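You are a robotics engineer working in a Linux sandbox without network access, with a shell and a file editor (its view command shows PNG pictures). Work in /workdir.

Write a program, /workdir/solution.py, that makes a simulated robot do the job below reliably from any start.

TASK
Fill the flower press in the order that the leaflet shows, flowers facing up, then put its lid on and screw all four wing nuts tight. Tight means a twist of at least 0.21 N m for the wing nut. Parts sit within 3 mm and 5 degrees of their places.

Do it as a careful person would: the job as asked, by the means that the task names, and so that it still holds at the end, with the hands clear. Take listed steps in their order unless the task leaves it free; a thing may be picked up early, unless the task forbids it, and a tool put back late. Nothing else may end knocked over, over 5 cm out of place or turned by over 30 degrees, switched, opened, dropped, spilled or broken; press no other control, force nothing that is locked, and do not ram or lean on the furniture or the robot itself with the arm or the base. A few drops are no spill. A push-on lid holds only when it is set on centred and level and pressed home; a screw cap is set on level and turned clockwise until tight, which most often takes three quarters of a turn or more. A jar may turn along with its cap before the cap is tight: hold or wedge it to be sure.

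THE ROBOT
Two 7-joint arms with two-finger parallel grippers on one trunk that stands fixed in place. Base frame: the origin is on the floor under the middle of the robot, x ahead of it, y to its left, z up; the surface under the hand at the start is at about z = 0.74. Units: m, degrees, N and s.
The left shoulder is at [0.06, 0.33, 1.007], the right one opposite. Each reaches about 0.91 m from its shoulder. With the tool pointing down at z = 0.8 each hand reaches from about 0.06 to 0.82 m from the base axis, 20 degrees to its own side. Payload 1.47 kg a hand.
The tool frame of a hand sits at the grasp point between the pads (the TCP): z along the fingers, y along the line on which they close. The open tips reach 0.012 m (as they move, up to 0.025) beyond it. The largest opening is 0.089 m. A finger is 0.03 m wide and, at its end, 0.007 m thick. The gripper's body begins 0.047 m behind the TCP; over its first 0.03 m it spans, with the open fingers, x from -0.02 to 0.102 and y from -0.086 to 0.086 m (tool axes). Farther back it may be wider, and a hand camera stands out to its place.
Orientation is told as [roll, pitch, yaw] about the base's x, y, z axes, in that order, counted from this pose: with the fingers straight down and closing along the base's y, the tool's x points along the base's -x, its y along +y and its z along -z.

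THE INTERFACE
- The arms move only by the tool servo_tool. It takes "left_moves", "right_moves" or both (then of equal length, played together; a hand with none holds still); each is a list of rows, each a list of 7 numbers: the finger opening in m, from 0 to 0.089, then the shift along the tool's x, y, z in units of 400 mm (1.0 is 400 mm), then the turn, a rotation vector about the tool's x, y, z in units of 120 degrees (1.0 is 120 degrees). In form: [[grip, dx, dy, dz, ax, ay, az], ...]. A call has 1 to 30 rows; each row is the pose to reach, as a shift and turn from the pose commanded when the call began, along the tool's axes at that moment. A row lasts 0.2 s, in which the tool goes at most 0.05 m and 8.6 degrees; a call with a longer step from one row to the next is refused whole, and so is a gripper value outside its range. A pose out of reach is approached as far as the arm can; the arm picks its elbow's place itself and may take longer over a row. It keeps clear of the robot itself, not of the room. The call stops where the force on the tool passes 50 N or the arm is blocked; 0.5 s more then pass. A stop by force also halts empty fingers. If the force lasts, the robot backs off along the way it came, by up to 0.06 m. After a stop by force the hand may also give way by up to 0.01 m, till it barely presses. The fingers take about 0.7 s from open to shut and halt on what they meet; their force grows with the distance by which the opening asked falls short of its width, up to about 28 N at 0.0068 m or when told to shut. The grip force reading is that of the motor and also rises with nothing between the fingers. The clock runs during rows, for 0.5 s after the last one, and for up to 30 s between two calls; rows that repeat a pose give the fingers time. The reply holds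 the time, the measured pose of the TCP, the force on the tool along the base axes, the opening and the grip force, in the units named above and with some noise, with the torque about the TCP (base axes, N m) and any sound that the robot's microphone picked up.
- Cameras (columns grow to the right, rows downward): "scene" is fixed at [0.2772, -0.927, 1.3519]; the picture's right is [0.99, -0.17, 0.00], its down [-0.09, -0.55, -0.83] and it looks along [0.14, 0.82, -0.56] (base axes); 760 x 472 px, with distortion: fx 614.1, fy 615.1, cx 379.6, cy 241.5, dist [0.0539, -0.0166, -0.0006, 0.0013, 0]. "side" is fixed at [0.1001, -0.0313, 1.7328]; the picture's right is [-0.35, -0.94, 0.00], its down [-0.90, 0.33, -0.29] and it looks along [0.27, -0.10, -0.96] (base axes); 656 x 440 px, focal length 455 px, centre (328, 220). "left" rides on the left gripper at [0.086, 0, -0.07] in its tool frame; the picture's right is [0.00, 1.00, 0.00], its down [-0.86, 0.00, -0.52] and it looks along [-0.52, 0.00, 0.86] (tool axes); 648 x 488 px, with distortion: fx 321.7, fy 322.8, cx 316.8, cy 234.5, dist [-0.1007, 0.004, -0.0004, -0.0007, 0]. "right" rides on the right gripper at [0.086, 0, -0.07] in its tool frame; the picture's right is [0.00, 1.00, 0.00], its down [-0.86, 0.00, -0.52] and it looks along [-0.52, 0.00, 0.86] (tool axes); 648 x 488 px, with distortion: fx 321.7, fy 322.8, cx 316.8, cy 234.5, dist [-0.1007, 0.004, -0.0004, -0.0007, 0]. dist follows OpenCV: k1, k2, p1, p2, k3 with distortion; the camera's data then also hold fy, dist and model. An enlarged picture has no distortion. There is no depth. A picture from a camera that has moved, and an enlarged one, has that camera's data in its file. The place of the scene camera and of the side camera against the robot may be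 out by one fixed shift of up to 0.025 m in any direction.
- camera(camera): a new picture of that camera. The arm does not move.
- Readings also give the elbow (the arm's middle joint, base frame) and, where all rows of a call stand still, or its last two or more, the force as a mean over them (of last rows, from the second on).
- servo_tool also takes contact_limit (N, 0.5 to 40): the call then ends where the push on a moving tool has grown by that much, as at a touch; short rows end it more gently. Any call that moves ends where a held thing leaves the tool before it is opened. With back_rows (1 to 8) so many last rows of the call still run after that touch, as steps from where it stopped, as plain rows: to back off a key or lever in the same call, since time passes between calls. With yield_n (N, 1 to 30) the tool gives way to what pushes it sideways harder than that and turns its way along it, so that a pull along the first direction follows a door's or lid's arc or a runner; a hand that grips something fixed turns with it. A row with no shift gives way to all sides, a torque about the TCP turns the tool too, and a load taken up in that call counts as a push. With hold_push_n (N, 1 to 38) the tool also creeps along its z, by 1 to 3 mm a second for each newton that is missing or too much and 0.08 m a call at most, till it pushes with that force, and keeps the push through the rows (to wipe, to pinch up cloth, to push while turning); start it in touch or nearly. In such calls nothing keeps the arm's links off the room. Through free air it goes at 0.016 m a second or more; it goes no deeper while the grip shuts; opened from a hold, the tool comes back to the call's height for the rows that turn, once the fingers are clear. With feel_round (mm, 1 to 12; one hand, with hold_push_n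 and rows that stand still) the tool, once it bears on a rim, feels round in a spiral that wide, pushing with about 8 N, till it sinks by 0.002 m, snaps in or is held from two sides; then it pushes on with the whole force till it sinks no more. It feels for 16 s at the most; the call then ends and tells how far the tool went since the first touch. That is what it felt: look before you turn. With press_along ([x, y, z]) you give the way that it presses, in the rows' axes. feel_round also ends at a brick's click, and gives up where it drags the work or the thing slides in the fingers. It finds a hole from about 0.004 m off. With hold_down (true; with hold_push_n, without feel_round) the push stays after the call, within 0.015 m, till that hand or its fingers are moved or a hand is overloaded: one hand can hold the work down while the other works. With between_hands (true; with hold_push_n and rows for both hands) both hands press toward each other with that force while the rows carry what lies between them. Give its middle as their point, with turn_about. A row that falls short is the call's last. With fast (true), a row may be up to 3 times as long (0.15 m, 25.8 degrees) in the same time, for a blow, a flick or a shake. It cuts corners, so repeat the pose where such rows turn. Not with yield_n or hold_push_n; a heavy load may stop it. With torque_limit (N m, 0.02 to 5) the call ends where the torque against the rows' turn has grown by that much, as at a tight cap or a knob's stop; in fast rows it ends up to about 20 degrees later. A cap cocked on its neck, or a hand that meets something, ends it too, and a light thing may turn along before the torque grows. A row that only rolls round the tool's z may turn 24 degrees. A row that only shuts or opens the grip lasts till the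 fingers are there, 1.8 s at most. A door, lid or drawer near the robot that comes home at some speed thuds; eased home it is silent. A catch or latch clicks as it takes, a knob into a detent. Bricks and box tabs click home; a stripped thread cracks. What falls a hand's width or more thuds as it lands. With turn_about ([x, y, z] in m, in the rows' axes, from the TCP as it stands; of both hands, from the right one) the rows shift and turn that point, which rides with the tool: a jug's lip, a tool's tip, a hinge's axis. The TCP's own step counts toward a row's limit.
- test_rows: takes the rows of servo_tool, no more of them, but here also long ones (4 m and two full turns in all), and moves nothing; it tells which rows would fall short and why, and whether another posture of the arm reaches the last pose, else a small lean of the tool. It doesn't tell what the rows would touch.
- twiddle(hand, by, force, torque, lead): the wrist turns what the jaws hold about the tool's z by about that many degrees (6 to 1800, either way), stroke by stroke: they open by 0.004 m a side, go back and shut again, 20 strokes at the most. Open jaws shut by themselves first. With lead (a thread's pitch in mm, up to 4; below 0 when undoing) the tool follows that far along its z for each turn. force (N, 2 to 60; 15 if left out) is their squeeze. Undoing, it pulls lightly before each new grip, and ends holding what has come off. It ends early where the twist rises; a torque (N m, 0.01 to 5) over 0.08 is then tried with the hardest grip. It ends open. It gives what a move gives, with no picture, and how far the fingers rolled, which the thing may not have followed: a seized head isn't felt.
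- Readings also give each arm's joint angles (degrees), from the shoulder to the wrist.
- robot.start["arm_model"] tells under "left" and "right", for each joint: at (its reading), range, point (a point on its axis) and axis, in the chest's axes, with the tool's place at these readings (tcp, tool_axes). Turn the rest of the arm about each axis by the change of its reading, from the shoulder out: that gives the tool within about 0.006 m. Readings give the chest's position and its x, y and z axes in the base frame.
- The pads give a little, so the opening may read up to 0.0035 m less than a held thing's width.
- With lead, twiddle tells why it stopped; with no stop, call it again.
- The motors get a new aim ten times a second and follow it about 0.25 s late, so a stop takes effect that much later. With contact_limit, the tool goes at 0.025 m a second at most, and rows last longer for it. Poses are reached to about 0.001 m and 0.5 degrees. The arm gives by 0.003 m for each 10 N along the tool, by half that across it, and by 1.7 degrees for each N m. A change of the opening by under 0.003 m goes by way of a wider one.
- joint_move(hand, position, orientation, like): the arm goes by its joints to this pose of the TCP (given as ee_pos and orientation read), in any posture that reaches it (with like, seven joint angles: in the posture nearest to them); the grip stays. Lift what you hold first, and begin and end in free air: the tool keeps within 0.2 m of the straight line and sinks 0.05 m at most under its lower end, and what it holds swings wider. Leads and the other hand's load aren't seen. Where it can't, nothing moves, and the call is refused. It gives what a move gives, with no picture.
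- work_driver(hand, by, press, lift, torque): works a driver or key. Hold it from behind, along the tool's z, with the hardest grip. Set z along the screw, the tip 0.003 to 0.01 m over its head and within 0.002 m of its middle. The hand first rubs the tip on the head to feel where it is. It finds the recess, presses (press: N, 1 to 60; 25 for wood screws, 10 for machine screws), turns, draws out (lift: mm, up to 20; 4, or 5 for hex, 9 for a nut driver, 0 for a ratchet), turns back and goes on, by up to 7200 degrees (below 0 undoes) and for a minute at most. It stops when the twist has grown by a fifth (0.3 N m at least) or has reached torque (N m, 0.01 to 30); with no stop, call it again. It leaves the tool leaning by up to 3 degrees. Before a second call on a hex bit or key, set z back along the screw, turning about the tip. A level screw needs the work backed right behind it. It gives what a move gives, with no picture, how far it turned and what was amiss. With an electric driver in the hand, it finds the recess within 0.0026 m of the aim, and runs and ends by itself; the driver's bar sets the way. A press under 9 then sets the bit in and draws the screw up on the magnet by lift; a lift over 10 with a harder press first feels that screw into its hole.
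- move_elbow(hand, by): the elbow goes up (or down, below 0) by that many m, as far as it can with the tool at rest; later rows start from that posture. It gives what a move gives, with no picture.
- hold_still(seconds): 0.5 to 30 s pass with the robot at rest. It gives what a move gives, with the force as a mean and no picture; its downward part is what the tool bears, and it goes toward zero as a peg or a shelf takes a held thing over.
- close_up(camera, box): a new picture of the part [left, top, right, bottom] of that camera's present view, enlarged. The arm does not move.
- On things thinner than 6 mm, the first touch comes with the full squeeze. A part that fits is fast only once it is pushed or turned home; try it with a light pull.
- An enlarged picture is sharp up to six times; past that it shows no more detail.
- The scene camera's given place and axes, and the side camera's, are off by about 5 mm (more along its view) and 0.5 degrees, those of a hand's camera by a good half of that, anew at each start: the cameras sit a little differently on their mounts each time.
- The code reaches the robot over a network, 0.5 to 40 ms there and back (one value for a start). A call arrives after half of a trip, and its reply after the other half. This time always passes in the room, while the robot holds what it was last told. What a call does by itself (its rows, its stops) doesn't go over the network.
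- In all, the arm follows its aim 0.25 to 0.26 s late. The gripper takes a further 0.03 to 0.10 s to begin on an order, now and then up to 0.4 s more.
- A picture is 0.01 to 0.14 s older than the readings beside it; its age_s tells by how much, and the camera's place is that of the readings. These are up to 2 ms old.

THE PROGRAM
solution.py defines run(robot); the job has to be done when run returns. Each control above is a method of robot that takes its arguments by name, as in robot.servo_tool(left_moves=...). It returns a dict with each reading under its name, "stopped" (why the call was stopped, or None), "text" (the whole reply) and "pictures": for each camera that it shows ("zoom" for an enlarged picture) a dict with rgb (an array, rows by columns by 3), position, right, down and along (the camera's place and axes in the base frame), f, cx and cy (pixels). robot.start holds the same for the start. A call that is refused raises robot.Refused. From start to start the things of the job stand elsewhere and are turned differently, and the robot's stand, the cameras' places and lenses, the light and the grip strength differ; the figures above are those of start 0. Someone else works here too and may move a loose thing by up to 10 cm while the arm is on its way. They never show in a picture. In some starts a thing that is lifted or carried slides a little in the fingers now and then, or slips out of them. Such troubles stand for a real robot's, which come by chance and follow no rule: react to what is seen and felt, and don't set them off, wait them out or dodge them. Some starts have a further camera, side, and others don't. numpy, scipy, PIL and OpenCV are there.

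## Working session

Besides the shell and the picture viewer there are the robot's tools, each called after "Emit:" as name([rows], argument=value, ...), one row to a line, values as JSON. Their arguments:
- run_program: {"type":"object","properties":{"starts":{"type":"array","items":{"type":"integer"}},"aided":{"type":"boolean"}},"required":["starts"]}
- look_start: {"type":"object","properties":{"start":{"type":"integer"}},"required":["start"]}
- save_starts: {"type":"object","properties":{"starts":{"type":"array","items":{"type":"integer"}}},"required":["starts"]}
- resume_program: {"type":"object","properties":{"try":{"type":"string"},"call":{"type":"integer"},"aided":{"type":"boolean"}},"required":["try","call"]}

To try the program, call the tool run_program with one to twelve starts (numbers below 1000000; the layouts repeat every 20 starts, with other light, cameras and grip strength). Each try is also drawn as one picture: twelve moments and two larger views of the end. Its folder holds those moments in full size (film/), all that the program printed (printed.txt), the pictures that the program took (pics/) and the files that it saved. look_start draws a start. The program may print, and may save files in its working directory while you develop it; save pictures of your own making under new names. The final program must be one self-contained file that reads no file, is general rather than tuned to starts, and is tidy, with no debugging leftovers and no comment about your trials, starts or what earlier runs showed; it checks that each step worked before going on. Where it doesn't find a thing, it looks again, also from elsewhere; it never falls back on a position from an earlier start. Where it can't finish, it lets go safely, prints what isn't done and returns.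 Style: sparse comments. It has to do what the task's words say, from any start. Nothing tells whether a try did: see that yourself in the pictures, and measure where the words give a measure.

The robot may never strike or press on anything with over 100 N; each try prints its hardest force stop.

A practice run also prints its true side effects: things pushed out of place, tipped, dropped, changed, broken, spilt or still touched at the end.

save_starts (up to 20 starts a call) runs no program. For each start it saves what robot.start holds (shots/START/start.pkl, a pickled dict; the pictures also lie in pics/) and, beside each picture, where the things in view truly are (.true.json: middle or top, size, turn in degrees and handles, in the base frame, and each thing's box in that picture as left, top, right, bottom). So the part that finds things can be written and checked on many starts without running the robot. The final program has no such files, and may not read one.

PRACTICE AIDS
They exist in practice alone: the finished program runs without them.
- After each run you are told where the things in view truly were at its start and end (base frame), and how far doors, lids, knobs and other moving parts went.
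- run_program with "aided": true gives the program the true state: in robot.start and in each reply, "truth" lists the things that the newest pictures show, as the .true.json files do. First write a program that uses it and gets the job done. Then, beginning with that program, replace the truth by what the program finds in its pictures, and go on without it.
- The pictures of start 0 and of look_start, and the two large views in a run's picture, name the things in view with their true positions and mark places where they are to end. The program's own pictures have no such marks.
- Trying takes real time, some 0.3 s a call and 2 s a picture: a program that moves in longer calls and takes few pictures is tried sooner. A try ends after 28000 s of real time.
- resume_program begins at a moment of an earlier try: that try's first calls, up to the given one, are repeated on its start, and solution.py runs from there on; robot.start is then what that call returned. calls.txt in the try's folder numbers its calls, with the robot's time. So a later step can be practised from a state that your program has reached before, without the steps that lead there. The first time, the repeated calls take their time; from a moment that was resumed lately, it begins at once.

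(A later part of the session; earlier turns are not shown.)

```bash
cd /workdir && sed -n 1,520p src/c_job.py
```

```text
@functools.cache
def hand_points(opening):
    """Points on the outside of a gripper, in its tool frame."""
    w = opening / 2
    profile = [(w, TIP), (w + FINGER, TIP), (w + 0.0135, 0.0145), (w + 0.018, -0.01), (0.053 + 0.75 * w, -0.039),
               (0.052, -0.06)]
    points = [(x, side * y, z) for a, b in zip(profile, profile[1:]) for y, z in np.linspace(a, b, 5)
              for x in np.linspace(-0.015, 0.015, 7) for side in (1, -1)]
    boxes = [((-0.02, -0.052, -0.06), (0.02, 0.052, -0.039)), ((-0.042, -0.052, -0.14), (0.042, 0.052, -0.06)),
             ((-0.063, -0.035, -0.13), (0, 0.035, -0.09)), ((0, -0.03, -0.11), (0.112, 0.03, -0.07)),
             ((-0.05, -0.055, -WRIST), (0.05, 0.055, -0.14))]
    for box in boxes:
        points += itertools.product(*(np.linspace(a, b, int((b - a) / 0.012) + 2) for a, b in zip(*box)))
    return np.array(points)


class Relief:
    """How high things stand round the press, on a grid of 1 mm in the frame of its base."""

    def __init__(self):
        x, y = np.mgrid[-350:401, -650:651] / 1000
        self.height = np.maximum(x - 0.16, 0) * 1.38 - PLATE - BOARD
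        self.height[(abs(x + 0.01) < 0.153) & (abs(y) < 0.403)] = -PLATE

    @staticmethod
    def cells(points):
        return tuple(np.clip(np.round(points[:, :2] * 1000) + (350, 650), 0, (750, 1300)).astype(int).T)

    def add(self, points):
        np.maximum.at(self.height, self.cells(points), points[:, 2])

    def block(self, top, half_x, half_y):
        self.add(top @ np.mgrid[-half_x:half_x:0.0006, -half_y:half_y:0.0006, :1].reshape(3, -1).T)

    def strew(self, points, height):
        """Add what is seen at these points, where nothing is known to stand."""
        seen = np.zeros(self.height.shape, bool)
        seen[self.cells(points)] = True
        seen = ndimage.maximum_filter(seen & (ndimage.maximum_filter(self.height, 9) <= -PLATE), 5)
        self.height[seen] = height

    def under(self, points):
        return self.height[self.cells(points)]


def pinched(tool, thing, axis):
    """The pose of a thing in the hand, once the fingers have centred it and turned this axis of it to theirs."""
    held = tool.inverse() @ thing
    across = held.R @ axis
    return Pose(held.p * (1, 0, 1), swing(across, np.sign(across[1]) * Y) @ held.R)


def pinched_nut(tool, nut):
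    return pinched(tool, nut, np.eye(3)[np.abs(tool.R[:, 1] @ nut.R).argmax()])


def on_wing_tips(nut):
    """Whether a nut rests on its hub and both wing tips; one that lies on its hub alone rolls when pinched."""
    return 108 < tilt(nut) < 140 and abs(nut.R[2, 0]) < 0.2


def lowest(nut):
    return (nut @ np.concatenate(NUT))[:, 2].min()


def away_from(spots, point):
    return [spot for spot in spots if np.hypot(*(spot - point)[:2]) > 0.03]


def edge_grip(side, slant, along=0.0):
    """A tool pose on the left or right edge of a sheet, in the sheet's frame."""
    R = rot(Z, -side * slant) @ np.array([X, side * Z, -side * Y]).T
    return Pose(vec(along, side * (SHEET_HALF - 0.012), 0) - TIP * R[:, 2], R)


def upside_down(arm, grip):
    """Whether a sheet in this grip faces down while the hand is level with its camera ahead."""
    return bool(arm.side * grip.R[2, 1] < 0)


def scoop(edge, depth, slant, dip, roll, gap):
    """A tool pose whose lower pad is this far below an edge (x outward) and reaches this far past it."""
    R = rot(Z, slant) @ rot(Y, -dip) @ np.array([-roll * Y, roll * Z, -X]).T
    contact = vec(0.015 * abs(np.sin(np.radians(slant))), 0, 0)
    return edge @ Pose(contact - R @ vec(0, -roll * gap, TIP - depth), R)


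def leaning(tool, toward, degrees):
    """A tool pose tipped about its finger tips, so that the wrist moves this way."""
    R = rot(np.cross(Z, toward), degrees) @ tool.R
    return Pose(tool @ (TIP * Z) - TIP * R[:, 2], R)


def rolling(start, degrees, opening, rate):
    """Steps that turn a hand clockwise, following the thread."""
    return [(start.slid(0, 0, turn, PITCH * max(turn, 0) / 360), opening)
            for turn in np.linspace(0, degrees, int(np.ceil(abs(degrees) / rate)) + 1)[1:]]


class Job:
    def __init__(self, robot):
        self.robot = robot
        self.arms = self.right, self.left = Arm(robot, "right"), Arm(robot, "left")
        self.driver = None
        self.stack, self.fetcher, self.patterns = 0.0, {}, {}
        self.kind, self.thickness, self.sheet_out = None, 0.0, False
        self.spots, self.tried = [], []
        self.survey_offsets = itertools.cycle((0.02, 0.1, -0.04))
        self.wings, self.turned, self.twists = {}, dict.fromkeys(CORNERS, 0.0), dict.fromkeys(CORNERS, 0.0)
        # These are kept in the frame of the press's base.
        self.holders, self.standing, self.lid, self.clutter, self.relief = [], [], None, np.zeros((0, 3)), None

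    @property
    def base(self):
        return self.driver.base

    def other(self, arm):
        return self.left if arm is self.right else self.right

    def nearest(self, point):
        return min(self.arms, key=lambda arm: np.linalg.norm(point - arm.shoulder))

    def use(self, arm):
        self.other(arm).park()
        return arm

    def let_go(self):
        """Set down what the hands hold, and lift them clear."""
        self.wings, self.spots = {}, []
        for arm in self.arms:
            with contextlib.suppress(self.robot.Refused):
                holding = arm.opening == 0 and arm.width > 0.001
                if holding and arm.aim.p[2] > 0.92:
                    pointing = arm.aim.R[:, 2]
                    arm.attempt(Pose(arm.aim.p, swing(pointing, unit(pointing - Z)) @ arm.aim.R), contact_limit=4)
                if holding:
                    arm.touch(0.3, 3, 0.005)
                if holding or arm.aim.p[2] < 0.88:
                    arm.grip(min(arm.width + 0.015, OPEN))
                    arm.attempt(arm.aim.slid(0, 0, z=-0.025), step=0.006, contact_limit=6)
                    arm.attempt(arm.aim + max(0.92 - arm.aim.p[2], 0.05) * Z, step=0.02)

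    def retry(self, step, *arguments, tries=3):
        for left in reversed(range(tries)):
            try:
                return step(*arguments)
            except (Trouble, ValueError, self.robot.Refused):
                if not left:
                    raise
                self.let_go()

    def find_press(self):
        for arm in self.arms:
            arm.wake()
        for arm, x, y in (self.right, 0.33, -0.15), (self.right, 0.45, -0.05), (self.left, 0.38, 0.15):
            view = self.use(arm).look(vec(x + 0.17, y, TABLE), vec(x, y, 1.19), roll=30)
            score, base = find_base(view, Pose((0.52, -0.05, TABLE + BOARD + PLATE)), (0.25, 0.4, 45))
            if score > 0.3:
                self.driver = self.nearest(base.p)
                self.driver.base = base
                return
        raise Trouble("the press was not found")

    def gauge(self, arm):
        """Calibrate a hand's camera on the base of the press, whose height is found by touch."""
        self.use(arm)
        centre, s = self.base.p, arm.side
        eyes = (-0.17, 0.03 * s, 0.27), (-0.02, 0.12 * s, 0.29), (0, 0, 0.26), (-0.03, -0.08 * s, 0.34)
        views = [arm.look(centre, centre + eye, 0.1, roll) for eye, roll in zip(eyes, (30, 110, 190, 260))]
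        base = calibrate(views, self.base, 5)[1]
        above = Pose(base @ vec(-0.03, 0.03 * s, TIP + 0.008), down(180))
        if arm.reaches(above + 0.05 * Z):
            arm.travel(above, 0.9, opening=0)
            if not arm.touch(0.018):
                raise Trouble("the base of the press was not felt")
            base.p[2] = arm.pose.p[2] - TIP
            arm.move(arm.aim + 0.1 * Z)
        else:
            base.p[2] = centre[2]
        arm.correction, arm.base = calibrate(views, base, 0.2)
        arm.balance = colour_balance(views, arm.base)

    def read_order(self):
        arm, centre = self.use(self.right), self.base.p
        for eye in (-0.08, 0, 0.36), (-0.05, -0.08, 0.32), (-0.14, 0.06, 0.4):
            order = read_leaflet(arm.look(centre + (0.29, 0, 0.12), centre + eye, roll=30), arm.base)
            if order:
                return [kind for flower in order for kind in ("card", flower)]
        raise Trouble("the leaflet could not be read")

    def overhead(self, arm):
        """A picture of the press from straight above, by which its place is brought up to date."""
        view = self.use(arm).look(arm.base.p, arm.base.p + 0.27 * Z, 0.11)
        for guess in arm.base, find_base(view, arm.base, (0.05, 0.05, 10))[1]:
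            base, agreed = locate(view, guess, BOLT_TIPS, 0.008, 2.5, 0.0005)
            shift = arm.base.inverse() @ base
            if agreed > min(0.45 + 40 * np.linalg.norm(shift.p), 0.65):
                for each in self.arms:
                    each.base = each.base.slid(*shift.p[:2], shift.yaw)
                break
        return view

    def map_out(self):
        """Note how high things stand; wood or brass that is not accounted for counts as a nut."""
        self.relief = relief = Relief()
        relief.block(Pose(self.stack * Z), 0.0685, 0.0685)
        for corner in CORNERS:
            bolt = vec(*np.multiply(corner, BOLT_AT), BOLT_HEIGHT + 0.002)
            relief.block(Pose(bolt * (1.12, 1.12, 0)), 0.0165, 0.0165)
            relief.block(Pose(bolt), 0.005, 0.005)
            if corner in self.wings:
                relief.block(Pose(bolt + 0.012 * Z, rot(Z, self.wings[corner] - self.base.yaw)), 0.017, 0.009)
        for spot in self.holders:
            relief.block(Pose(spot + 0.004 * Z), 0.011, 0.025)
        for spot in self.standing:
            relief.block(Pose(spot + 0.113 * Z), 0.007, 0.063)
        if self.lid:
            relief.block(self.lid + 0.001 * Z, 0.0685, 0.0685)
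            relief.block(self.lid + 0.017 * Z, 0.011, 0.057)
        relief.strew(self.clutter, 0.008)

    def clears(self, arm, tool, opening):
        points = arm.base.inverse() @ tool @ hand_points(opening)
        return (points[:, 2] > self.relief.under(points)).all()

    def fits(self, arm, tool, opening):
        """Whether the hand reaches this pose from above without touching anything."""
        return self.clears(arm, tool, opening) and arm.reaches(tool) and arm.reaches(tool + 0.05 * Z)

    def untried(self, tool):
        return not any(np.allclose(tool.R, other.R, atol=0.1) and np.allclose(tool.p, other.p, atol=0.005)
                       for other in self.tried)

    def rub(self, arm, first, shift, opening):
        """Set the finger tips down, and slide them along under a light push unless they meet resistance."""
        self.use(arm).travel(first + 0.035 * Z, 0.93, opening=opening)
        arm.touch(0.05, 2, 0.003)
        start = arm.aim.p
        for shares in np.linspace(0, 1, 6 * int(np.ceil(np.linalg.norm(shift) / 0.012))).reshape(-1, 6):
            arm.press(3, [(arm.aim + (start + k * shift - arm.aim.p) * (1, 1, 0), opening) for k in shares])
            if arm.stopped or np.hypot(*arm.force[:2]) > 5:
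                break
        arm.move(arm.aim + (0.01 * Z - 0.002 * unit(shift)), arm.aim + 0.1 * Z)

    def find_plates(self, first, shape, edge, wanted):
        """Plates that lie anywhere round the press, as (arm, pose of the plate's top, close views of it)."""
        for arm, y in (first, 0.25), (first, 0), (self.other(first), 0.25):
            area = self.use(arm).base.slid(0, y * arm.side, z=-PLATE)
            views = [arm.look(area.p, area @ vec(*eye)) for eye in ((-0.02, 0, 0.42), (-0.14, 0, 0.41))]
            for agreed, rough in hunt(views, shape, edge, area, (0.2, 0.18), 50000):
                if agreed > 0.5 and wanted(arm.base.inverse() @ rough, {kind_of(view, rough) for view in views}):
                    eyes = (0, 0, 0.3), (-0.15, 0.08 * arm.side, 0.26), (-0.08, -0.15 * arm.side, 0.26)
                    near = [arm.look(rough.p, rough.p + eye, radius) for eye, radius in zip(eyes, (0.16, 0.11, 0.11))]
                    agreed, plate = hunt(near, shape, edge, Pose((*rough.p[:2], area.p[2])), 0.02, 10000, rough)[0]
                    if agreed > 0.7 and wanted(arm.base.inverse() @ plate, {kind_of(view, plate) for view in near}):
                        yield arm, plate, near

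    # The sheets

    def see_sheets(self, arm, kinds, count):
        """The poses of the sheets of these kinds that stand on this arm's side."""
        area, sheets = self.use(arm).base.slid(0, 0.26 * arm.side, z=-PLATE), []
        for eye in (-0.22, 0, 0.37), (-0.26, -0.04 * arm.side, 0.35), (-0.17, 0.06 * arm.side, 0.37):
            view = arm.look(area @ vec(-0.04, 0, 0.06), area @ vec(*eye), 0.19, roll=45)
            for kind, sheet in find_sheets(view, area, (0.16, 0.15, 0)):
                self.fetcher[kind], spot = arm, (arm.base.inverse() @ sheet.p) * (1, 1, 0)
                self.patterns.setdefault(kind, print_of(view, sheet))
                self.holders = away_from(self.holders, spot) + [spot]
                self.standing = away_from(self.standing, spot) + [spot]
                if kind in kinds:
                    sheets = [other for other in sheets if np.linalg.norm(other.p - sheet.p) > 0.03] + [sheet]
            if len(sheets) >= count:
                break
        return sheets

    def take_stock(self, order):
        self.lid = self.find_lid()
        for arm in self.arms:
            self.see_sheets(arm, order, 3)
        for kind in set(order) - set(self.fetcher):
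            raise Trouble(f"no {kind} is seen in a holder")

    def tilted_place(self, arm):
        """The line on which a sheet's far edge is set down, and the sheet's pose as it gets there."""
        hinge = arm.base.slid(0, -arm.side * (SHEET_HALF - 0.0025), z=self.stack)
        return hinge, hinge @ Pose(R=rot(X, 25 * arm.side)) @ Pose((0, arm.side * SHEET_HALF, self.thickness / 2))

    def sheet_grip(self, arm, sheet):
        """A tool pose at the outer edge of a standing sheet, such that the press is in reach too."""
        place = self.tilted_place(arm)[1]
        ways = [(22, 0), (26, 0), (26, -0.01), (30, -0.01), (30, -0.02), (34, -0.02)]
        if arm.base.p[1] * arm.side <= 0:
            ways = [(8, 0), (14, 0), (14, -0.01)] + ways
        return sheet @ min((edge_grip(arm.side, *way) for way in ways),
                           key=lambda grip: max(REACH, arm.stretch(sheet @ grip), arm.stretch(place @ grip)))

    def pluck_sheet(self, arm, sheet):
        """Pinch a standing sheet and lift it; its pose in the hand."""
        grasp = self.sheet_grip(arm, sheet)
        arm.fly(arm.within_reach(Pose(grasp.p * (1, 1, 0) + HIGH * Z, grasp.R)), (-35, 20, 10, 115, 50, 100, -142))
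        arm.move(Pose(grasp.p * (1, 1, 0) + (sheet.p[2] + 0.085) * Z, grasp.R), opening=0.026)
        arm.move(grasp, step=0.005, rest=1, contact_limit=6)
        self.sheet_out = True
        arm.grip(0)
        arm.check_grip(0.0005, 0.005)
        held = pinched(arm.pose, sheet, Z)
        self.standing = away_from(self.standing, arm.base.inverse() @ sheet.p)
        arm.move(arm.aim + 0.065 * Z, step=0.01)
        return held

    def scoops(self, top):
        """Ways to get a finger under a loose sheet, as (merit, arm, its pose in the hand, edge, two tool poses)."""
        places = [(turn, along) for turn in range(0, 360, 90) for along in (0, 0.02, -0.02)]
        places += [(turn, 0) for turn in range(45, 360, 90)]
        for (turn, along), slant, roll, arm in itertools.product(places, (0, 15, -15, 30, -30), (1, -1), self.arms):
            local = Pose(R=rot(Z, turn)).slid((SHEET_HALF + FLAT) / 2 ** 0.5 if turn % 90 else SHEET_HALF, along)
            edge = (arm.base @ top @ local).slid(0, 0, z=-self.thickness)
            for depth, dip in itertools.product((0.012, 0.008, 0.005, 0.0035), (0, 12, 22, 30, 37, 44)):
                tool = scoop(edge, depth, slant, dip, roll, 0.012 if dip else 0.009)
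                outside = tool + (depth + 0.006) * edge.R[:, 0]
                if all(self.fits(arm, pose + -0.0005 * Z, 0.024) for pose in (tool, outside)):
                    if self.untried(tool):
                        held = scoop(local, depth, slant, 0, roll, 0).inverse()
                        yield depth / (1 + abs(slant) / 30), arm, held, edge, outside, tool
                    break

    def scoop_sheet(self, top, turns):
        """Pinch a loose sheet by a raised edge and lift it; the arm, and the sheet's pose in the hand."""
        def worth(merit, arm, held, *_):
            if all(upside_down(arm, (held @ turn).inverse()) for turn in turns):
                return 0.8 * merit
            return 1.6 * merit if self.layable(arm, held, turns) else merit

        self.map_out()
        ways = list(self.scoops(top))
        if not ways:
            self.push_to_edge(top)
            raise Trouble("a loose sheet has no edge that a finger gets under")
        _, arm, held, edge, outside, tool = max(ways, key=lambda way: worth(*way))
        self.tried.append(tool)
        self.use(arm).park()
        arm.travel(outside + 0.03 * Z, 0.98, opening=0.024)
        arm.move(outside + 0.003 * Z, step=0.005, contact_limit=4)
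        arm.settle(outside, 0.0008, 3, step=0.003)
        for lift in 0, 0.001, 0.002:
            if arm.attempt(tool + lift * Z, step=0.002, rest=1, contact_limit=4):
                break
        arm.grip(0)
        arm.check_grip(0.0005, 0.019)
        # The sheet swings up about its far edge until it lies flat between the pads.
        span, normal = 2 * SHEET_HALF * edge.R[:, 0], edge.R[:, 2]
        arm.move(arm.aim + (swing(normal, tool.R @ held.R[:, 2]) @ span - span), step=0.006)
        arm.move(arm.within_reach(arm.aim + (HIGH - arm.aim.p[2]) * Z), step=0.03)
        arm.check_grip(0.0005, 0.005)
        return arm, held

    def push(self, top, shift):
        """Push a lying sheet by its edge with two fingers abreast; False if no hand gets behind it."""
        course = Pose(top.p, rot(Z, heading(shift)))
        rim = course.inverse() @ top @ SHEET[:, 0]
        for opening, arm, turn in itertools.product((0.06, 0.03, 0), (self.driver, self.other(self.driver)), (0, 180)):
            x, _, z = min(rim[abs(abs(rim[:, 1]) - opening / 2) < 0.01].tolist())
            first = arm.base @ course @ Pose((x - 0.02, 0, max(z, 0.001 - PLATE - top.p[2]) + TIP), down(turn))
            stroke = arm.base.R @ (shift + 0.005 * unit(shift))
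            if all(self.fits(arm, first + k * stroke, opening) for k in np.linspace(0, 1, 15)):
                self.rub(arm, first, stroke, opening)
                return True
        return False

    def push_to_edge(self, top):
        """Push a sheet to where it juts out over the board's edge, or else as far into the open as it goes."""
        def free_run(way):
            ahead = rim[(rim - top.p) @ way > 0]
            for run in np.arange(0, 0.3, 0.005):
                x, y, _ = top.p + (run + 0.005) * way
                blocked = self.relief.under(ahead + (run + 0.008) * way) > np.maximum(ahead[:, 2], -PLATE)
                if x < -0.135 or abs(y) > 0.375 or blocked.any():
                    break
            return run * way

        self.survey(0.02)
        self.relief.strew(self.clutter[np.linalg.norm(self.clutter - top.p, axis=1) > 0.1], 0.008)
        rim, flat = top @ SHEET[:, 0], Pose((*top.p[:2], self.thickness - PLATE), rot(Z, top.yaw))
        shifts = sorted((free_run(vec(*way, 0)) for way in circle(0, 0, 1, 24)), key=np.linalg.norm)
        shifts = [shift for shift in shifts if np.linalg.norm(shift) > 0.008]
        for shift in itertools.chain((shift for shift in shifts if any(self.scoops(flat + shift))), shifts[::-1]):
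            if self.untried(flat + shift) and self.push(top, shift):
                self.tried.append(flat + shift)
                return

    def hover(self, arm):
        return self.tilted_place(arm)[1] + vec(0, 0.007 * arm.side, 0.057 - self.stack / 2)

    def carry_sheet(self, arm, held):
        """Take a sheet to above the press, and tip it face up on the first part of the way."""
        start, hover = (arm.aim @ held).p, self.hover(arm)
        ways = [Pose(start + (hover.p - start) * (0.2, share, 1) + 0.015 * X, hover.R) for share in (0.35, 0.5, 0.7)]
        ways = [tool for tool in (way @ held.inverse() for way in ways) if arm.stretch(tool) < REACH]
        arm.move(*ways[:1], step=0.01, contact_limit=4)
        arm.move(hover @ held.inverse())

    def upright(self, view, sheet):
        """The pose of a sheet, turned so that its flower points as it did in the holder."""
        fits = [(print_of(view, sheet @ turn) * self.patterns[self.kind]).sum() for turn in TURNS]
        return sheet if self.kind == "card" else sheet @ TURNS[np.argmax(np.add(fits, (0.1, 0, 0, 0)))]

    def see_in_hand(self, arm, held):
        watcher = self.other(arm)
        frame = watcher.base @ arm.base.inverse() @ arm.pose
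        face = (frame @ held).slid(0, 0, z=self.thickness / 2)
        for eye in (-0.05, -0.14 * arm.side, 0.25), (-0.12, -0.1 * arm.side, 0.24), (0.03, -0.15 * arm.side, 0.24):
            view = watcher.look(face.p, face.p + eye, 0.12, roll=60)
            for spread in (0.02, 0.014, 14), (0.07, 0.04, 45):
                flat = locate(view, scan(view, face, SHEET, spread, 0.002, any_edge)[0][1], SHEET, 0.003, 3)
                drooping = refine([view], flat[0], SHEET, 0.004, range(6))
                for (seen, agreed), needed in (flat, 0.65), (drooping, 0.85):
                    if agreed > needed:
                        return frame.inverse() @ self.upright(view, seen).slid(0, 0, z=-self.thickness / 2)
        raise Trouble("the sheet is not seen in the hand")

    def layable(self, arm, held, turns):
        """The first of these turns of a held sheet in which this arm can lay it, as its pose in the hand."""
        for turn in turns:
            grip = (held @ turn).inverse()
            along, across, _ = grip @ (TIP * Z)
            tool = self.tilted_place(arm)[1] @ grip
            if (abs(along) < 0.026 and 0.036 < arm.side * across < 0.0545 and grip.R[0, 0] > 0.75
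                    and arm.stretch(tool) < REACH + 0.01 and self.clears(arm, tool, self.thickness)):
                return held @ turn
        return None

    def next_grips(self, giver, hold):
        """Grips by which the other hand can take a held sheet, those first that lead soonest to laying it."""
        taker, body = self.other(giver), KDTree(hold @ hand_points(0.026))
        slanted = [edge_grip(taker.side, slant) for slant in (0, 14, 22, 28)]
        grips = [min(slanted, key=lambda grip: not self.layable(taker, grip.inverse(), TURNS[:1]))]
        grips += [Pose(R=rot(Z, turn * taker.side)) @ slanted[0] for turn in (90, -90, 180)]
        if upside_down(giver, hold):
            grips = [Pose(R=rot(Z, heading(hold.R[:, 2]) + 90 * giver.side)) @ slanted[0]]
        return [grip for grip in grips
                if np.linalg.norm(grip.p - hold.p) > 0.095 and body.query(grip @ hand_points(0.026))[0].min() > 0.03]

    def meeting(self, giver, held):
        """The pose in which a held sheet is offered, and the grip by which the other hand takes it."""
        taker, hold = self.other(giver), held.inverse()
        flipped, shown = upside_down(giver, hold), (giver.aim @ held).R
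        shown = swing(shown[:, 2], -Z if flipped else Z) @ shown
        choices = self.next_grips(giver, hold), (0.2, 0.26)[flipped:], (80, 50, 120), (0.02, 0.07, 0.11, -0.05)
        for grip, height, slope, back in itertools.product(*choices):
            level = rot(Z, 90 - heading(giver.side * shown @ (grip.R - hold.R)[:, 2])) @ shown
            # The sheet slopes so that both hands point downward, which keeps their wrists off the trunk.
            sloping = rot(Y, slope * (level @ grip.R)[0, 2] - 50 * flipped) @ level
            sheet = Pose(self.base.p * (1, 0.3, 1) + (-back, 0, height), sloping)
            if all(self.fits(arm, sheet @ tool.slid(0, 0, z=z) + -0.01 * Z, 0.026)
                   for arm, tool in ((giver, hold), (taker, grip)) for z in (0, -0.06)):
                return sheet, grip
        raise Trouble("a sheet cannot be handed over")

    def hand_over(self, giver, held):
        """Pass a sheet to the other hand, which takes it by the middle of an edge; its pose in that hand."""
        taker, level = self.other(giver), edge_grip(giver.side, 0).R
        taker.park()
        shown = Pose(self.base.p * (1, 0.3, 1) + (-0.02, 0, 0.2) - level @ held.p, level)
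        giver.fly(shown + 0.08 * Z, (-10, 0, 10, 100, 80, 90, 0))
        giver.move(shown, rest=1)
        held = self.see_in_hand(giver, held)
        sheet, grip = self.meeting(giver, held)
        taker.move(taker.within_reach(sheet @ grip.slid(0, 0, z=-0.08) + 0.06 * Z), opening=0.026)
        giver.move(sheet @ held.inverse(), rest=1)
        sheet = taker.base @ giver.base.inverse() @ giver.pose @ held
        taker.move(sheet @ grip.slid(0, 0, z=-0.04))
        taker.move(sheet @ grip, step=0.005, rest=1, contact_limit=6)
        taker.grip(0)
        taker.check_grip(0.0005, 0.005)
        giver.grip(0.026)
        giver.move(giver.aim.slid(0, 0, z=-0.05), step=0.015)
        giver.park()
        return pinched(taker.pose, sheet, Z)

    def put_in(self, arm, held, turns):
        """Lay a held sheet in the press, passing it from hand to hand until the grip allows that; the arm that did."""
        self.clutter = self.clutter[:0]
        self.map_out()
        for rounds in range(11):
            ready = self.layable(arm, held, turns if rounds < 7 else turns + TURNS)
            if not ready:
                held = held @ max(turns, key=lambda turn: np.trace((edge_grip(arm.side, 0) @ held @ turn).R))
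                arm, held = self.other(arm), self.hand_over(arm, held)
                continue
            hover = self.hover(arm) @ ready.inverse()
            arm.travel(hover, arm.aim.p[2])
            held = self.see_in_hand(arm, ready)
            if self.layable(arm, held, TURNS[:1]) and self.lay_sheet(arm, held):
                return arm
        raise Trouble("a sheet does not go into the press")

    def lay_sheet(self, arm, held):
        """Set the sheet's far edge down between the bolts, then lower the near edge on one finger."""
        s = arm.side
        hinge, tilted = self.tilted_place(arm)
        clear = s * 0.007 * Y
        tool = tilted @ held.inverse()
        arm.move(tool + clear + 0.04 * Z)
        if not arm.attempt(tool + clear + 0.005 * Z, step=0.005, contact_limit=4):
            arm.check_grip(0.0005, 0.005)
            return False
        arm.move(tool + 0.003 * Z, step=0.003)
        arm.move(tool, step=0.002)
        self.lower_edge(arm, hinge)
        arm.move(arm.aim + s * 0.01 * Y, step=0.002)
        arm.move(arm.aim + vec(0, s * 0.01, 0.03), step=0.015)
        arm.move(arm.aim + 0.12 * Z)
        return True

    def lower_edge(self, arm, hinge):
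        s, start = arm.side, arm.aim.R
        pointing = hinge.R @ rot(X, 50 * s) @ (-s * Y)
        turn = turn_of(start.T @ np.array([hinge.R[:, 0], np.cross(pointing, hinge.R[:, 0]), pointing]).T)
```

```bash
cd /workdir && sed -n 520,1010p src/c_job.py
```

```text
        turn = turn_of(start.T @ np.array([hinge.R[:, 0], np.cross(pointing, hinge.R[:, 0]), pointing]).T)
        last = np.degrees(max(0.0097 - self.stack, 0.0037) / (2 * SHEET_HALF))
        lower, steps = -np.sign(start[2, 1]), []
        along, reach, _ = rot(X, -25 * s) @ (hinge.inverse() @ (arm.aim @ (TIP * Z)))
        overlap = 2 * SHEET_HALF - s * reach
        for k in np.linspace(0, 1, 13)[1:]:
            R = start @ rot(turn, min(1, 1.5 * k) * np.linalg.norm(turn))
            edge = hinge @ (rot(X, s * (25 + (last - 25) * k)) @ vec(along, 2 * s * SHEET_HALF, 0))
            opening = self.thickness + (0.018 - self.thickness) * min(1, 2 * k)
            tip = edge + unit(R[:, 2] * (0, 1, 1)) * (overlap + (0.003 - overlap) * k)
            steps.append((Pose(tip - R @ vec(0, lower * opening / 2, TIP), R), opening))
        arm.play(steps)

    def square_up(self):
        """Nudge the stack to and fro by its edges with two fingers abreast, which turns its sheets straight."""
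        self.map_out()
        for arm, turn in itertools.product((self.driver, self.other(self.driver)), (90, 270, 0, 180)):
            middle = arm.base @ Pose((0, 0, SPREAD_TIP + 0.0018), down(turn))
            if all(self.fits(arm, middle.slid(x, 0), 0.06) for x in (0.0848, -0.0848)):
                for x in 0.0725, -0.0725, 0.0725, -0.075:
                    beside = middle.slid(0.083 * np.sign(x), 0)
                    self.use(arm).travel(beside + 0.02 * Z, middle.p[2] + 0.04, opening=0.06)
                    arm.move(beside, step=0.005, contact_limit=4)
                    arm.attempt(middle.slid(x, 0), step=0.001, rest=1, contact_limit=2)
                    arm.move(beside, beside + 0.04 * Z, step=0.01)
                return

    def see_top(self, arm, square):
        """Check that the sheet lies on top of the stack, and square the stack up if asked to or if need be."""
        place = Pose((self.stack + self.thickness) * Z)
        for degrees in 0 if square else 2, 2, 3, 4.8:
            view = self.overhead(arm)
            sheet, agreed = locate(view, arm.base @ place, SHEET, 0.006, 10, 0.0005)
            if agreed < 0.72 or kind_of(view, sheet) != self.kind:
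                raise Trouble(f"the {self.kind} does not lie face up in the press")
            off = arm.base.inverse() @ sheet
            if np.hypot(*off.p[:2]) < 0.0028 and abs(off.yaw) < degrees:
                return
            self.clutter = arm.base.inverse() @ warm_points(view, arm.base + -0.003 * Z, (0.12, 0.12))
            self.square_up()
        raise Trouble(f"the {self.kind} lies off its place")

    def retrieve_sheet(self, turns):
        """Pick up a sheet that has got loose; the arm and its pose in the hand, or None if none lies about."""
        def loose(top, faces):
            astray = tilt(top) > 4 or np.linalg.norm(top.p - (self.stack + self.thickness) * Z) > 0.0045
            return astray and tilt(top) < 80 and (self.kind in faces or faces == {None})

        edge = card_edge if self.kind == "card" else white_edge
        for arm, top, views in self.find_plates(self.fetcher[self.kind], SHEET, edge, loose):
            ground = Pose((*top.p[:2], arm.base.p[2] - 0.003))
            self.clutter = arm.base.inverse() @ clutter_round(views[0], top, ground)
            face = Pose() if any(kind_of(view, top) for view in views) else OVER
            top = arm.base.inverse() @ self.upright(views[0], top)
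            arm, held = self.scoop_sheet(top, [face @ turn for turn in turns])
            return arm, held @ face
        return None

    def place_sheet(self, count, last):
        arm = self.fetcher[self.kind]
        turns = TURNS + [OVER @ turn for turn in TURNS] if self.kind == "card" else TURNS[:1]
        standing = self.see_sheets(arm, [self.kind], count)
        if len(standing) >= (count if self.sheet_out else 1):
            taken = arm, self.pluck_sheet(arm, max(standing, key=lambda sheet: sheet.p[0]))
            self.carry_sheet(*taken)
        else:
            taken = self.retrieve_sheet(turns)
        self.see_top(self.other(self.put_in(*taken, turns)) if taken else arm, last)

    def add_sheet(self, kinds):
        """Lay the first of the sheets that are left."""
        self.kind, self.thickness = kinds[0], CARD if kinds[0] == "card" else BLOTTER
        self.sheet_out, self.tried = False, []
        self.retry(self.place_sheet, kinds.count(self.kind), len(kinds) == 1, tries=10)
        self.stack += self.thickness

    # The lid

    def find_lid(self):
        def loose(top, faces):
            return np.linalg.norm(top.p) > 0.012 and "wood" in faces

        for arm, top, views in self.find_plates(self.left, RIM, brown_edge, loose):
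            return arm.base.inverse() @ along_bar(views, top)
        raise Trouble("the lid was not found")

    def lid_plan(self, lid):
        """An arm, and a pose of its hand on the lid that reaches both the lid and the press."""
        for lean, arm, flip in itertools.product((0, 8, -8, 15, -15, 22, -22), self.arms, (90, -90)):
            grip = leaning(Pose((0, 0, TIP + 0.003 + 0.015 * np.sin(np.radians(abs(lean)))), down(flip)), Y, lean)
            for place in (arm.base.slid(0, 0, turn, self.stack + PLATE) for turn in (0, 180)):
                if arm.reaches((lid + 0.05 * Z) @ grip) and arm.reaches((place + 0.04 * Z) @ grip):
                    return arm, grip, place
        raise Trouble("the lid is out of reach")

    def take_lid(self):
        rough, self.lid = self.lid or self.find_lid(), None
        arm = self.use(self.lid_plan(self.base @ rough)[0])
        lid = arm.base @ rough
        if tilt(rough) < 3 and abs(rough.p[2]) < 0.004:
            level = Pose((*lid.p[:2], arm.base.p[2]), rot(Z, lid.yaw))
            lid, agreed = locate(arm.look(level.p, level.p + 0.27 * Z, 0.11), level, RIM, 0.012, 8, 0.0015, wood_edge)
            if agreed < 0.5:
                raise Trouble("the lid is no longer where it was")
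        arm, grip, place = self.lid_plan(lid)
        self.use(arm).travel((lid + 0.035 * lid.R[:, 2]) @ grip, 0.93, opening=0.045)
        arm.move(lid @ grip, step=0.005, rest=1, contact_limit=6)
        arm.grip(0)
        arm.check_grip(0.013, 0.02)
        held = pinched(arm.pose, lid, X)
        arm.move(arm.aim + 0.03 * Z, step=0.006)
        return arm, held, place

    def lower_lid(self, arm, held, place):
        for doubt, offset in (0.0025, 0), (0, 0), (0, 0.002), (0, -0.002):
            above = (place + 0.035 * Z) @ held.inverse()
            arm.travel(above, above.p[2] + 0.01, rest=2)
            seen, agreed = follow_slide(arm.picture(), arm.pose, held, HELD_LID)
            if agreed > 0.35 and np.linalg.norm(seen.p - held.p) > doubt:
                held = seen
                arm.move((place + 0.035 * Z) @ held.inverse())
            arm.settle(place.slid(0, offset, z=BOLT_HEIGHT - self.stack + 0.003) @ held.inverse())
            arm.touch(BOLT_HEIGHT - self.stack + 0.006, 5, 0.002)
            if (arm.pose @ held).p[2] > place.p[2] + 0.003:
                arm.press(10, [(arm.aim, 0)] * 15)
            arm.check_grip(0.013, 0.02)
            if (arm.pose @ held).p[2] < place.p[2] + 0.003:
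                return
        raise Trouble("the lid does not go over the bolts")

    def lid_is_on(self):
        view, top = self.overhead(self.driver), self.driver.base.slid(0, 0, z=self.stack + PLATE)
        return locate(view, top, RIM, 0.002, 1, 0.0005, wood_edge)[1] > 0.7

    def add_lid(self):
        if not self.lid_is_on():
            arm, held, place = self.take_lid()
            self.lower_lid(arm, held, place)
            arm.grip(0.045)
            arm.move(arm.aim + 0.08 * Z)
            if not self.lid_is_on():
                raise Trouble("the lid does not lie level on the press")
        self.lid = Pose((self.stack + PLATE) * Z)

    # The nuts

    def survey(self, back):
        """Note where nuts may be, those on the press first, and all else that stands on the board."""
        found, clutter = [], []
        for arm, y in (self.left, 0.28), (self.driver, 0), (self.right, -0.28):
            area, half = arm.base.slid(-0.025, y, z=-0.003), (0.172, 0.18)
            view = self.use(arm).look(area.p, area @ vec(-back, 0, 0.4))
            warm = arm.base.inverse() @ warm_points(view, area, half)
            clutter.append(warm[(np.abs(warm).max(1) > 0.08) & (warm[:, 0] > -0.185)])
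            for brass in distant_brass, deep_brass:
                for score, spot in brass_spots(view, area, half, brass):
                    ray = view.camera.p - spot
                    on_lid = spot + ray * (self.stack + PLATE + 0.01) / ray[2]
                    if np.abs(arm.base.inverse() @ on_lid).max() < PLATE_HALF:
                        spot = on_lid
                    local = arm.base.inverse() @ spot
                    on_holder = (np.abs(self.holders - local) < (0.013, 0.028, 1)).all(1).any()
                    on_wood = np.abs(local).max() < 0.082 or on_holder
                    found.append((on_wood and brass is distant_brass, -score - on_wood, spot))
        plain, doubtful, self.clutter = [], [], np.concatenate(clutter)
        for in_doubt, _, spot in sorted(found, key=lambda entry: entry[:2]):
            known = plain + doubtful + [self.bolt(corner) for corner in self.wings]
            if all(np.linalg.norm((spot - other)[:2]) > 0.018 for other in known):
                (doubtful if in_doubt else plain).append(spot)
        self.spots = plain or doubtful[:2]

    def see_nut(self, arm, spot):
        """The pose of the nut near this spot, or None."""
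        above = self.use(arm).look(spot, spot + 0.26 * Z, 0.04)
        roomy = unit((arm.shoulder + vec(0.42, -0.08 * arm.side, 0) - spot) * (1, 1, 0))
        sides = [rot(Z, turn) @ roomy for turn in (0, 60, -60)]
        sides.sort(key=lambda side: np.abs(self.base.inverse() @ (spot + 0.035 * side))[:2].max() < PLATE_HALF)
        fits = []
        for side in sides[:2]:
            views = [above, arm.look(spot, spot + 0.22 * Z + 0.14 * side, 0.035)]
            fits += [fit_nut(views, spot, brass) for brass in (any_brass, deep_brass)]
            nut, match = max(fits, key=lambda fit: fit[1])
            if not 0.4 < match < 0.65:
                break
        if match < 0.6 or any(np.linalg.norm(nut.p - self.bolt(corner)) < 0.008 for corner in self.wings):
            return None
        if tilt(nut) < 6:
            nut = Pose(nut @ NUT_MIDDLE - NUT_MIDDLE, rot(Z, nut.yaw))
        grounds = arm.base.p[2] + vec(-PLATE - BOARD, -PLATE, self.stack + PLATE)
        gap = min(grounds - lowest(nut), key=abs)
        return nut + gap * (abs(gap) < 0.003) * Z

    def free_spots(self, near):
        grid = np.mgrid[-0.13:0.1:0.02, -0.36:0.37:0.02, -PLATE:0].reshape(3, -1).T
        around = np.array([(x, y, 0) for radius in (0.012, 0.025, 0.04) for x, y in circle(0, 0, radius, 24)])
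        spots = [self.base @ spot for spot in grid if self.relief.under(spot + around).max() <= -PLATE]
        return sorted((spot for spot in spots if 0.36 < np.hypot(*(spot - self.driver.shoulder)[:2]) < 0.62),
                      key=lambda spot: np.linalg.norm(spot - near) + 3 * max(0, self.base.p[0] - 0.07 - spot[0]))

    def driver_grips(self, nut):
        """Grips that bring a nut on: (tool pose, opening, attitude to put it down in, or None if it is ready)."""
        if tilt(nut) < 45:
            for off, flip in itertools.product((0, 10, -10), (0, 180)):
                yield nut @ Pose((0, 0, TIP + 0.0098), down(flip + off)), 0.011, None
            return
        # A lying nut is pinched across its wing tips with the corners of the fingers, and tipped up in the air.
        level = Pose(nut @ WING_TIPS, rot(Z, heading(nut.R[:, 2])))
        wings = level.R[:, 0]
        inward = wings @ unit((self.driver.shoulder - nut.p) * (1, 1, 0))
        if on_wing_tips(nut) and -0.3 < inward < 0.5 and (nut.p + 0.22 * wings)[0] > 0.32:
            R = rot(Y, 55) @ DOWN
            attitude = rot(level.R[:, 1], -86) @ nut.R
            yield level @ Pose(-R @ vec(-0.013, 0, TIP - 0.002), R), 0.038, attitude

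    def moving_grips(self, arm, nut):
        """Grips that only serve to take a nut to a better place."""
        if tilt(nut) > 160:
            for shift, turn in itertools.product((0, 0.011, -0.011), (0, 180, 25, -25, 155, -155)):
                yield nut @ Pose(R=rot(Z, turn)).slid(shift, 0, z=0.004 - TIP), 0.02, rot(nut.R[:, 0], 35) @ nut.R
        elif tilt(nut) > 45:
            level = Pose(nut @ WING_TIPS, rot(Z, heading(nut.R[:, 2])))
            if on_wing_tips(nut):
                for lean, shift, flip in itertools.product((0, 15, 25), (0, 0.01, -0.01), (0, 180)):
                    tool = level @ Pose((shift, 0, TIP - 0.0025), down(flip))
                    yield leaning(tool, level.R[:, 0] * np.sign(-shift or 1), lean), 0.038, nut.R
            attitude = rot(level.R[:, 1], 120 - tilt(nut)) @ nut.R
            foot = Pose((*(nut @ HUB_MIDDLE)[:2], lowest(nut)), level.R)
            for shift, flip in itertools.product((0, 0.011, -0.011), (90, -90)):
                yield foot @ Pose((0.0005, shift, TIP + 0.0087), down(flip)), 0.016, attitude
        else:
            leans = [(arm.shoulder - nut.p, lean) for lean in (0, 4, 8, 14, 20, 26)]
            leans += [(nut.p - self.base.p, lean) for lean in (10, 20)]
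            for off, shift, lean, flip in itertools.product((0, 10, -10, 30, -30), (0, 0.012, -0.012), leans, (0, 180)):
                tool = nut @ Pose(R=down(flip + off)) @ Pose((shift, 0, -TIP - 0.0108))
                yield leaning(tool, *lean), 0.011 if abs(off) < 20 else 0.023, rot(Z, nut.yaw)

    def place_for(self, arm, held, opening, attitude, near):
        """Where to put a held nut down so that the driving hand can go on with it."""
        shape = np.concatenate([*NUT, held.inverse() @ hand_points(opening)]) @ attitude.T
        for spot, turn in itertools.product(self.free_spots(near), (0, 30, -30, 60, -60, 90, -90, 135, -135, 180)):
            place = Pose(spot - shape[:, 2].min() * Z, rot(Z, turn) @ attitude)
            lying = Pose(place.p, rot(Z, heading(place.R[:, 2]) + 90) @ rot(X, 120))
            settled = lying if tilt(place) > 60 else Pose(spot, rot(Z, place.yaw))
            onward = (self.fits(self.driver, tool + 0.001 * Z, width) for tool, width, _ in self.driver_grips(settled))
            if self.fits(arm, place @ held.inverse() + 0.001 * Z, opening) and any(onward):
                return place
        return None

    def nut_plan(self, nut, seer):
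        """An arm, its pose and opening at the nut, and where it puts the nut down (None: on a bolt)."""
        middle = nut @ NUT_MIDDLE
        self.clutter = self.clutter[np.hypot(*(self.clutter - seer.base.inverse() @ middle).T[:2]) > 0.022]
        self.map_out()
        ways = [(seer, self.driver_grips(nut))] * (seer is self.driver)
        ways += [(arm, self.moving_grips(arm, nut)) for arm in (seer, self.other(seer))]
        for arm, grips in ways:
            for tool, opening, attitude in grips:
                if self.untried(tool) and self.fits(arm, tool + 0.0005 * Z, opening):
                    if attitude is None:
                        return arm, tool, opening, None
                    place = self.place_for(arm, pinched_nut(tool, nut), opening, attitude, middle)
                    if place:
                        return arm, tool, opening, place
        self.draw_clear(seer, nut)
        raise Trouble("a nut lies where no hand can take it")

    def draw_clear(self, arm, nut):
        """Drag a nut toward open ground, under the tips of the closed fingers."""
        def crowding(goal):
            around = [goal + (*step, 0) for radius in (0.01, 0.02, 0.03) for step in circle(0, 0, radius, 24)]
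            passed = np.concatenate([body + k * (goal - middle) for k in (0.1, 0.3, 0.6, 1)])
            ground = body[:, 2].min() + 0.002
            return sum(np.mean(self.relief.under(points) > ground) for points in (np.array(around), passed))

        local = arm.base.inverse() @ nut
        body, middle = local @ np.concatenate(NUT), local @ NUT_MIDDLE
        goals = [middle + (*step, 0) for radius in (0.03, 0.015) for step in circle(0, 0, radius, 16)]
        goals = sorted((goal for goal in goals if goal[0] > min(middle[0], -0.183) - 0.001), key=crowding)
        shifts = sorted(np.mgrid[-20:21:5, -10:11:5].reshape(2, -1).T / 1000, key=lambda xy: np.hypot(*xy * (1, 3)))
        for goal, shift, turn in itertools.product(goals[:10], shifts, (0, 180, 90, -90, 45, -45, 135, -135)):
            tips = Pose(local @ HUB_MIDDLE * (1, 1, 0), down(local.yaw + turn)).slid(*shift)
            covered = body[(np.abs(tips.inverse() @ body) < (0.0135, 0.0055, 1)).all(1)]
            first = arm.base @ tips + (covered[:, 2].max(initial=-1) + TIP) * Z
            stroke = arm.base.R @ (goal - middle)
            if self.untried(first) and all(self.fits(arm, pose + -0.001 * Z, 0) for pose in (first, first + stroke)):
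                self.tried.append(first)
                self.rub(arm, first, stroke, 0)
                return

    def pick_nut(self, arm, tool, opening, nut):
        self.tried.append(tool)
        self.use(arm).travel(tool + 0.02 * Z, 0.9, opening=opening)
        arm.move(tool + 0.003 * Z, step=0.005, contact_limit=6)
        arm.settle(tool, 0.0008, 3, step=0.003, contact_limit=8)
        if on_wing_tips(nut) and opening > 0.03:
            arm.touch(0.002, 1.5)
        arm.grip(0)
        arm.check_grip(max(opening - 0.025, 0.001), opening - 0.005)
        held = pinched_nut(arm.pose, nut)
        arm.move(arm.aim + 0.005 * Z, step=0.002)
        arm.wait(0.5)
        if arm.force[2] < -2:
            raise Trouble("a nut does not come away")
        self.tried = []
        arm.move(arm.aim + 0.018 * Z, step=0.009)
        return held

    def headroom(self, arm, held, goal):
        """The height at which a hand with a nut passes over all that stands on its way to a pose."""
        body = np.concatenate([hand_points(arm.width), held @ np.concatenate(NUT)])
        heights = []
        for pose in arm.way([goal], 0.005):
            points = arm.base.inverse() @ pose @ body
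            heights.append(pose.p[2] + (self.relief.under(points) - points[:, 2]).max())
        return max(heights) + 0.02

    def put_nut(self, arm, held, place, opening):
        above = place @ held.inverse() + 0.008 * Z
        arm.travel(above, self.headroom(arm, held, above))
        arm.touch(0.012, 2)
        arm.grip(opening)
        arm.move(arm.aim + 0.03 * Z, step=0.008)
        self.spots.insert(0, place @ NUT_MIDDLE)

    def take_nut(self):
        """Bring a nut upright into the driving hand, by way of a free spot if need be; its pose there and before."""
        if not self.spots:
            self.survey(next(self.survey_offsets))
        for _ in range(8):
            if not self.spots:
                break
            spot = self.spots.pop(0)
            seer = self.driver if self.driver.reaches(Pose(spot + 0.08 * Z, down(180))) else self.nearest(spot)
            nut = self.see_nut(seer, spot)
            if nut is None:
                continue
            arm, tool, opening, place = self.nut_plan(nut, seer)
            held = self.pick_nut(arm, tool, opening, nut)
            if place is None:
                return held, nut
            self.put_nut(arm, held, place, opening)
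        raise Trouble("no further nut could be taken")

    def bolt(self, corner):
        return self.driver.base @ vec(*np.multiply(corner, BOLT_AT), BOLT_HEIGHT)

    def see_bolts(self):
        """Note from above which bolts bear a nut, and how its wings stand."""
        view = self.overhead(self.driver)
        seen = {corner: nut_on_bolt(view, self.driver.base, corner) for corner in CORNERS}
        self.wings = {corner: yaw for corner, yaw in seen.items() if yaw is not None}

    def start_nut(self, held, bolt):
        """Set the held nut on a bolt and turn it; whether the thread has taken it."""
        arm = self.driver
        R = down(heading(bolt - arm.shoulder) + 180 * arm.side + 135)
        above = Pose(bolt + 0.005 * Z - R @ held.p, R)
        arm.travel(above + 0.008 * Z, 0.85)
        arm.settle(above, 0.0006, step=0.004, contact_limit=6)
        if arm.touch(0.013):
            arm.press(4)
            first = arm.pose.p[2]
            arm.press(4, rolling(arm.aim, 260, 0, 14), torque_limit=0.15)
            if first - arm.pose.p[2] > 0.0004:
                return True
        # A nut that has caught the thread makes a light pull feel the weight of the press.
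        low = arm.aim
        arm.move(low + 0.004 * Z, step=0.001)
        arm.wait(1.5)
        caught = arm.force[2] < -1.3
        if caught:
            arm.move(low, step=0.001)
        return caught

    def seat_nut(self, corner):
        self.see_bolts()
        if corner not in self.wings:
            held, origin = self.take_nut()
            self.turned[corner] = 0.0
            if self.start_nut(held, self.bolt(corner)):
                self.leave()
            else:
                self.put_nut(self.driver, held, origin, 0.011)
            self.see_bolts()
        if corner not in self.wings:
            raise Trouble("a nut does not take the thread")

    def nut_grip(self, corner):
        height = TIP + 0.009 - PITCH * self.turned[corner] / 360
        return Pose(self.bolt(corner) + height * Z, down(self.wings[corner]))

    def visit(self, corner):
        """Bring the open fingers down beside the wings of a nut on its bolt."""
        arm = self.use(self.driver)
        if corner not in self.wings:
            self.see_bolts()
        if corner not in self.wings:
            raise Trouble("a nut is no longer seen on its bolt")
        yaw = arm.twist(arm.aim, arm.last_joint)
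        grip = min((self.nut_grip(corner).slid(0, 0, turn) for turn in (0, 180)),
                   key=lambda grip: (not arm.reaches(grip), abs(arm.twist(grip) - yaw)))
        arm.travel(grip + 0.008 * Z, grip.p[2] + 0.035, opening=0.03)
        arm.move(grip, step=0.004, contact_limit=6)

    def leave(self):
        self.driver.grip(0.03)
        self.driver.move(self.driver.aim + 0.035 * Z)

    def stroke(self, corner, degrees, opening, torque, rate):
        """Turn a nut by this much at most, with a new grip if the wrist needs one."""
        arm = self.driver
        grip, wound = Pose(self.nut_grip(corner).p, arm.aim.R), -arm.side * arm.last_joint
        steps = [(grip, arm.opening)]
        if wound > 0 and wound + degrees > 110:
            steps = [(arm.aim, 0.048), (grip, 0.048)] + rolling(grip, -180, 0.048, 22.5)
            grip, wound = steps[-1][0], wound - 180
        steps += [(grip, opening)] * (steps[-1][1] != opening) + rolling(grip, min(degrees, 115 - wound), opening, rate)
        arm.play(steps + steps[-1:], torque_limit=torque)
        self.turned[corner] += (grip.yaw - arm.pose.yaw + 20) % 360 - 20
        self.wings[corner] = arm.pose.yaw
        arm.check_grip(0.001, 0.012)

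    def run_down(self, corner, total):
        """Spin a nut down until it has turned this far in all, or bears; a loose grip does not drag the press."""
        self.visit(corner)
        stops = 0
        while self.turned[corner] < total - 10 and stops < 2:
            self.stroke(corner, min(total - self.turned[corner], 180), opening=0.008, torque=0.15, rate=22.5)
            stops = stops + 1 if self.driver.stopped else 0
        self.leave()

    def add_nut(self, corner):
        self.retry(self.seat_nut, corner, tries=10)
        self.retry(self.run_down, corner, 1440)

    def firm_up(self, corner):
        """Turn a nut on in small steps until it resists twice running; whether it did so at once."""
        self.visit(corner)
        twists = []
        while len(twists) < 6 and not (len(twists) > 1 and min(twists[-2:]) > TORQUE):
            self.stroke(corner, 5 if self.twists[corner] > 0.18 else 12, opening=0, torque=0.7, rate=8)
            self.twists[corner] = 1.0 if self.driver.stopped else self.driver.moment[2]
            twists.append(self.twists[corner])
        self.leave()
        return min(twists) > TORQUE

    def tighten(self):
        """Tighten crosswise, a little at a time so that the lid stays level, until a round finds all nuts tight."""
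        self.see_bolts()
        for total, corner in itertools.product((1640, 1750), CORNERS):
            self.retry(self.run_down, corner, total)
        for _ in range(15):
            if all([self.retry(self.firm_up, corner) for corner in CORNERS]):
                return
        raise Trouble("the nuts do not get tight")

    def fill(self):
        self.retry(self.find_press)
        for arm in self.driver, self.other(self.driver):
            self.retry(self.gauge, arm)
        order = self.retry(self.read_order)
        self.retry(self.take_stock, order)
        for k in range(len(order)):
            self.add_sheet(order[k:])

    def close(self):
        self.retry(self.add_lid, tries=6)

    def add_nuts(self):
        for corner in CORNERS:
            self.retry(self.add_nut, corner, tries=2)


def run(robot):
    job = Job(robot)
    steps = {"filling the press": job.fill, "putting the lid on": job.close,
             "screwing the wing nuts on": job.add_nuts, "tightening them": job.tighten}
    for k, step in enumerate(steps.values()):
        try:
            step()
        except Exception as trouble:
            print(f"Not done: {', '.join(list(steps)[k:])} ({trouble})")
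            job.let_go()
            break
    for arm in job.arms:
        with contextlib.suppress(Trouble, robot.Refused):
            arm.park()
```

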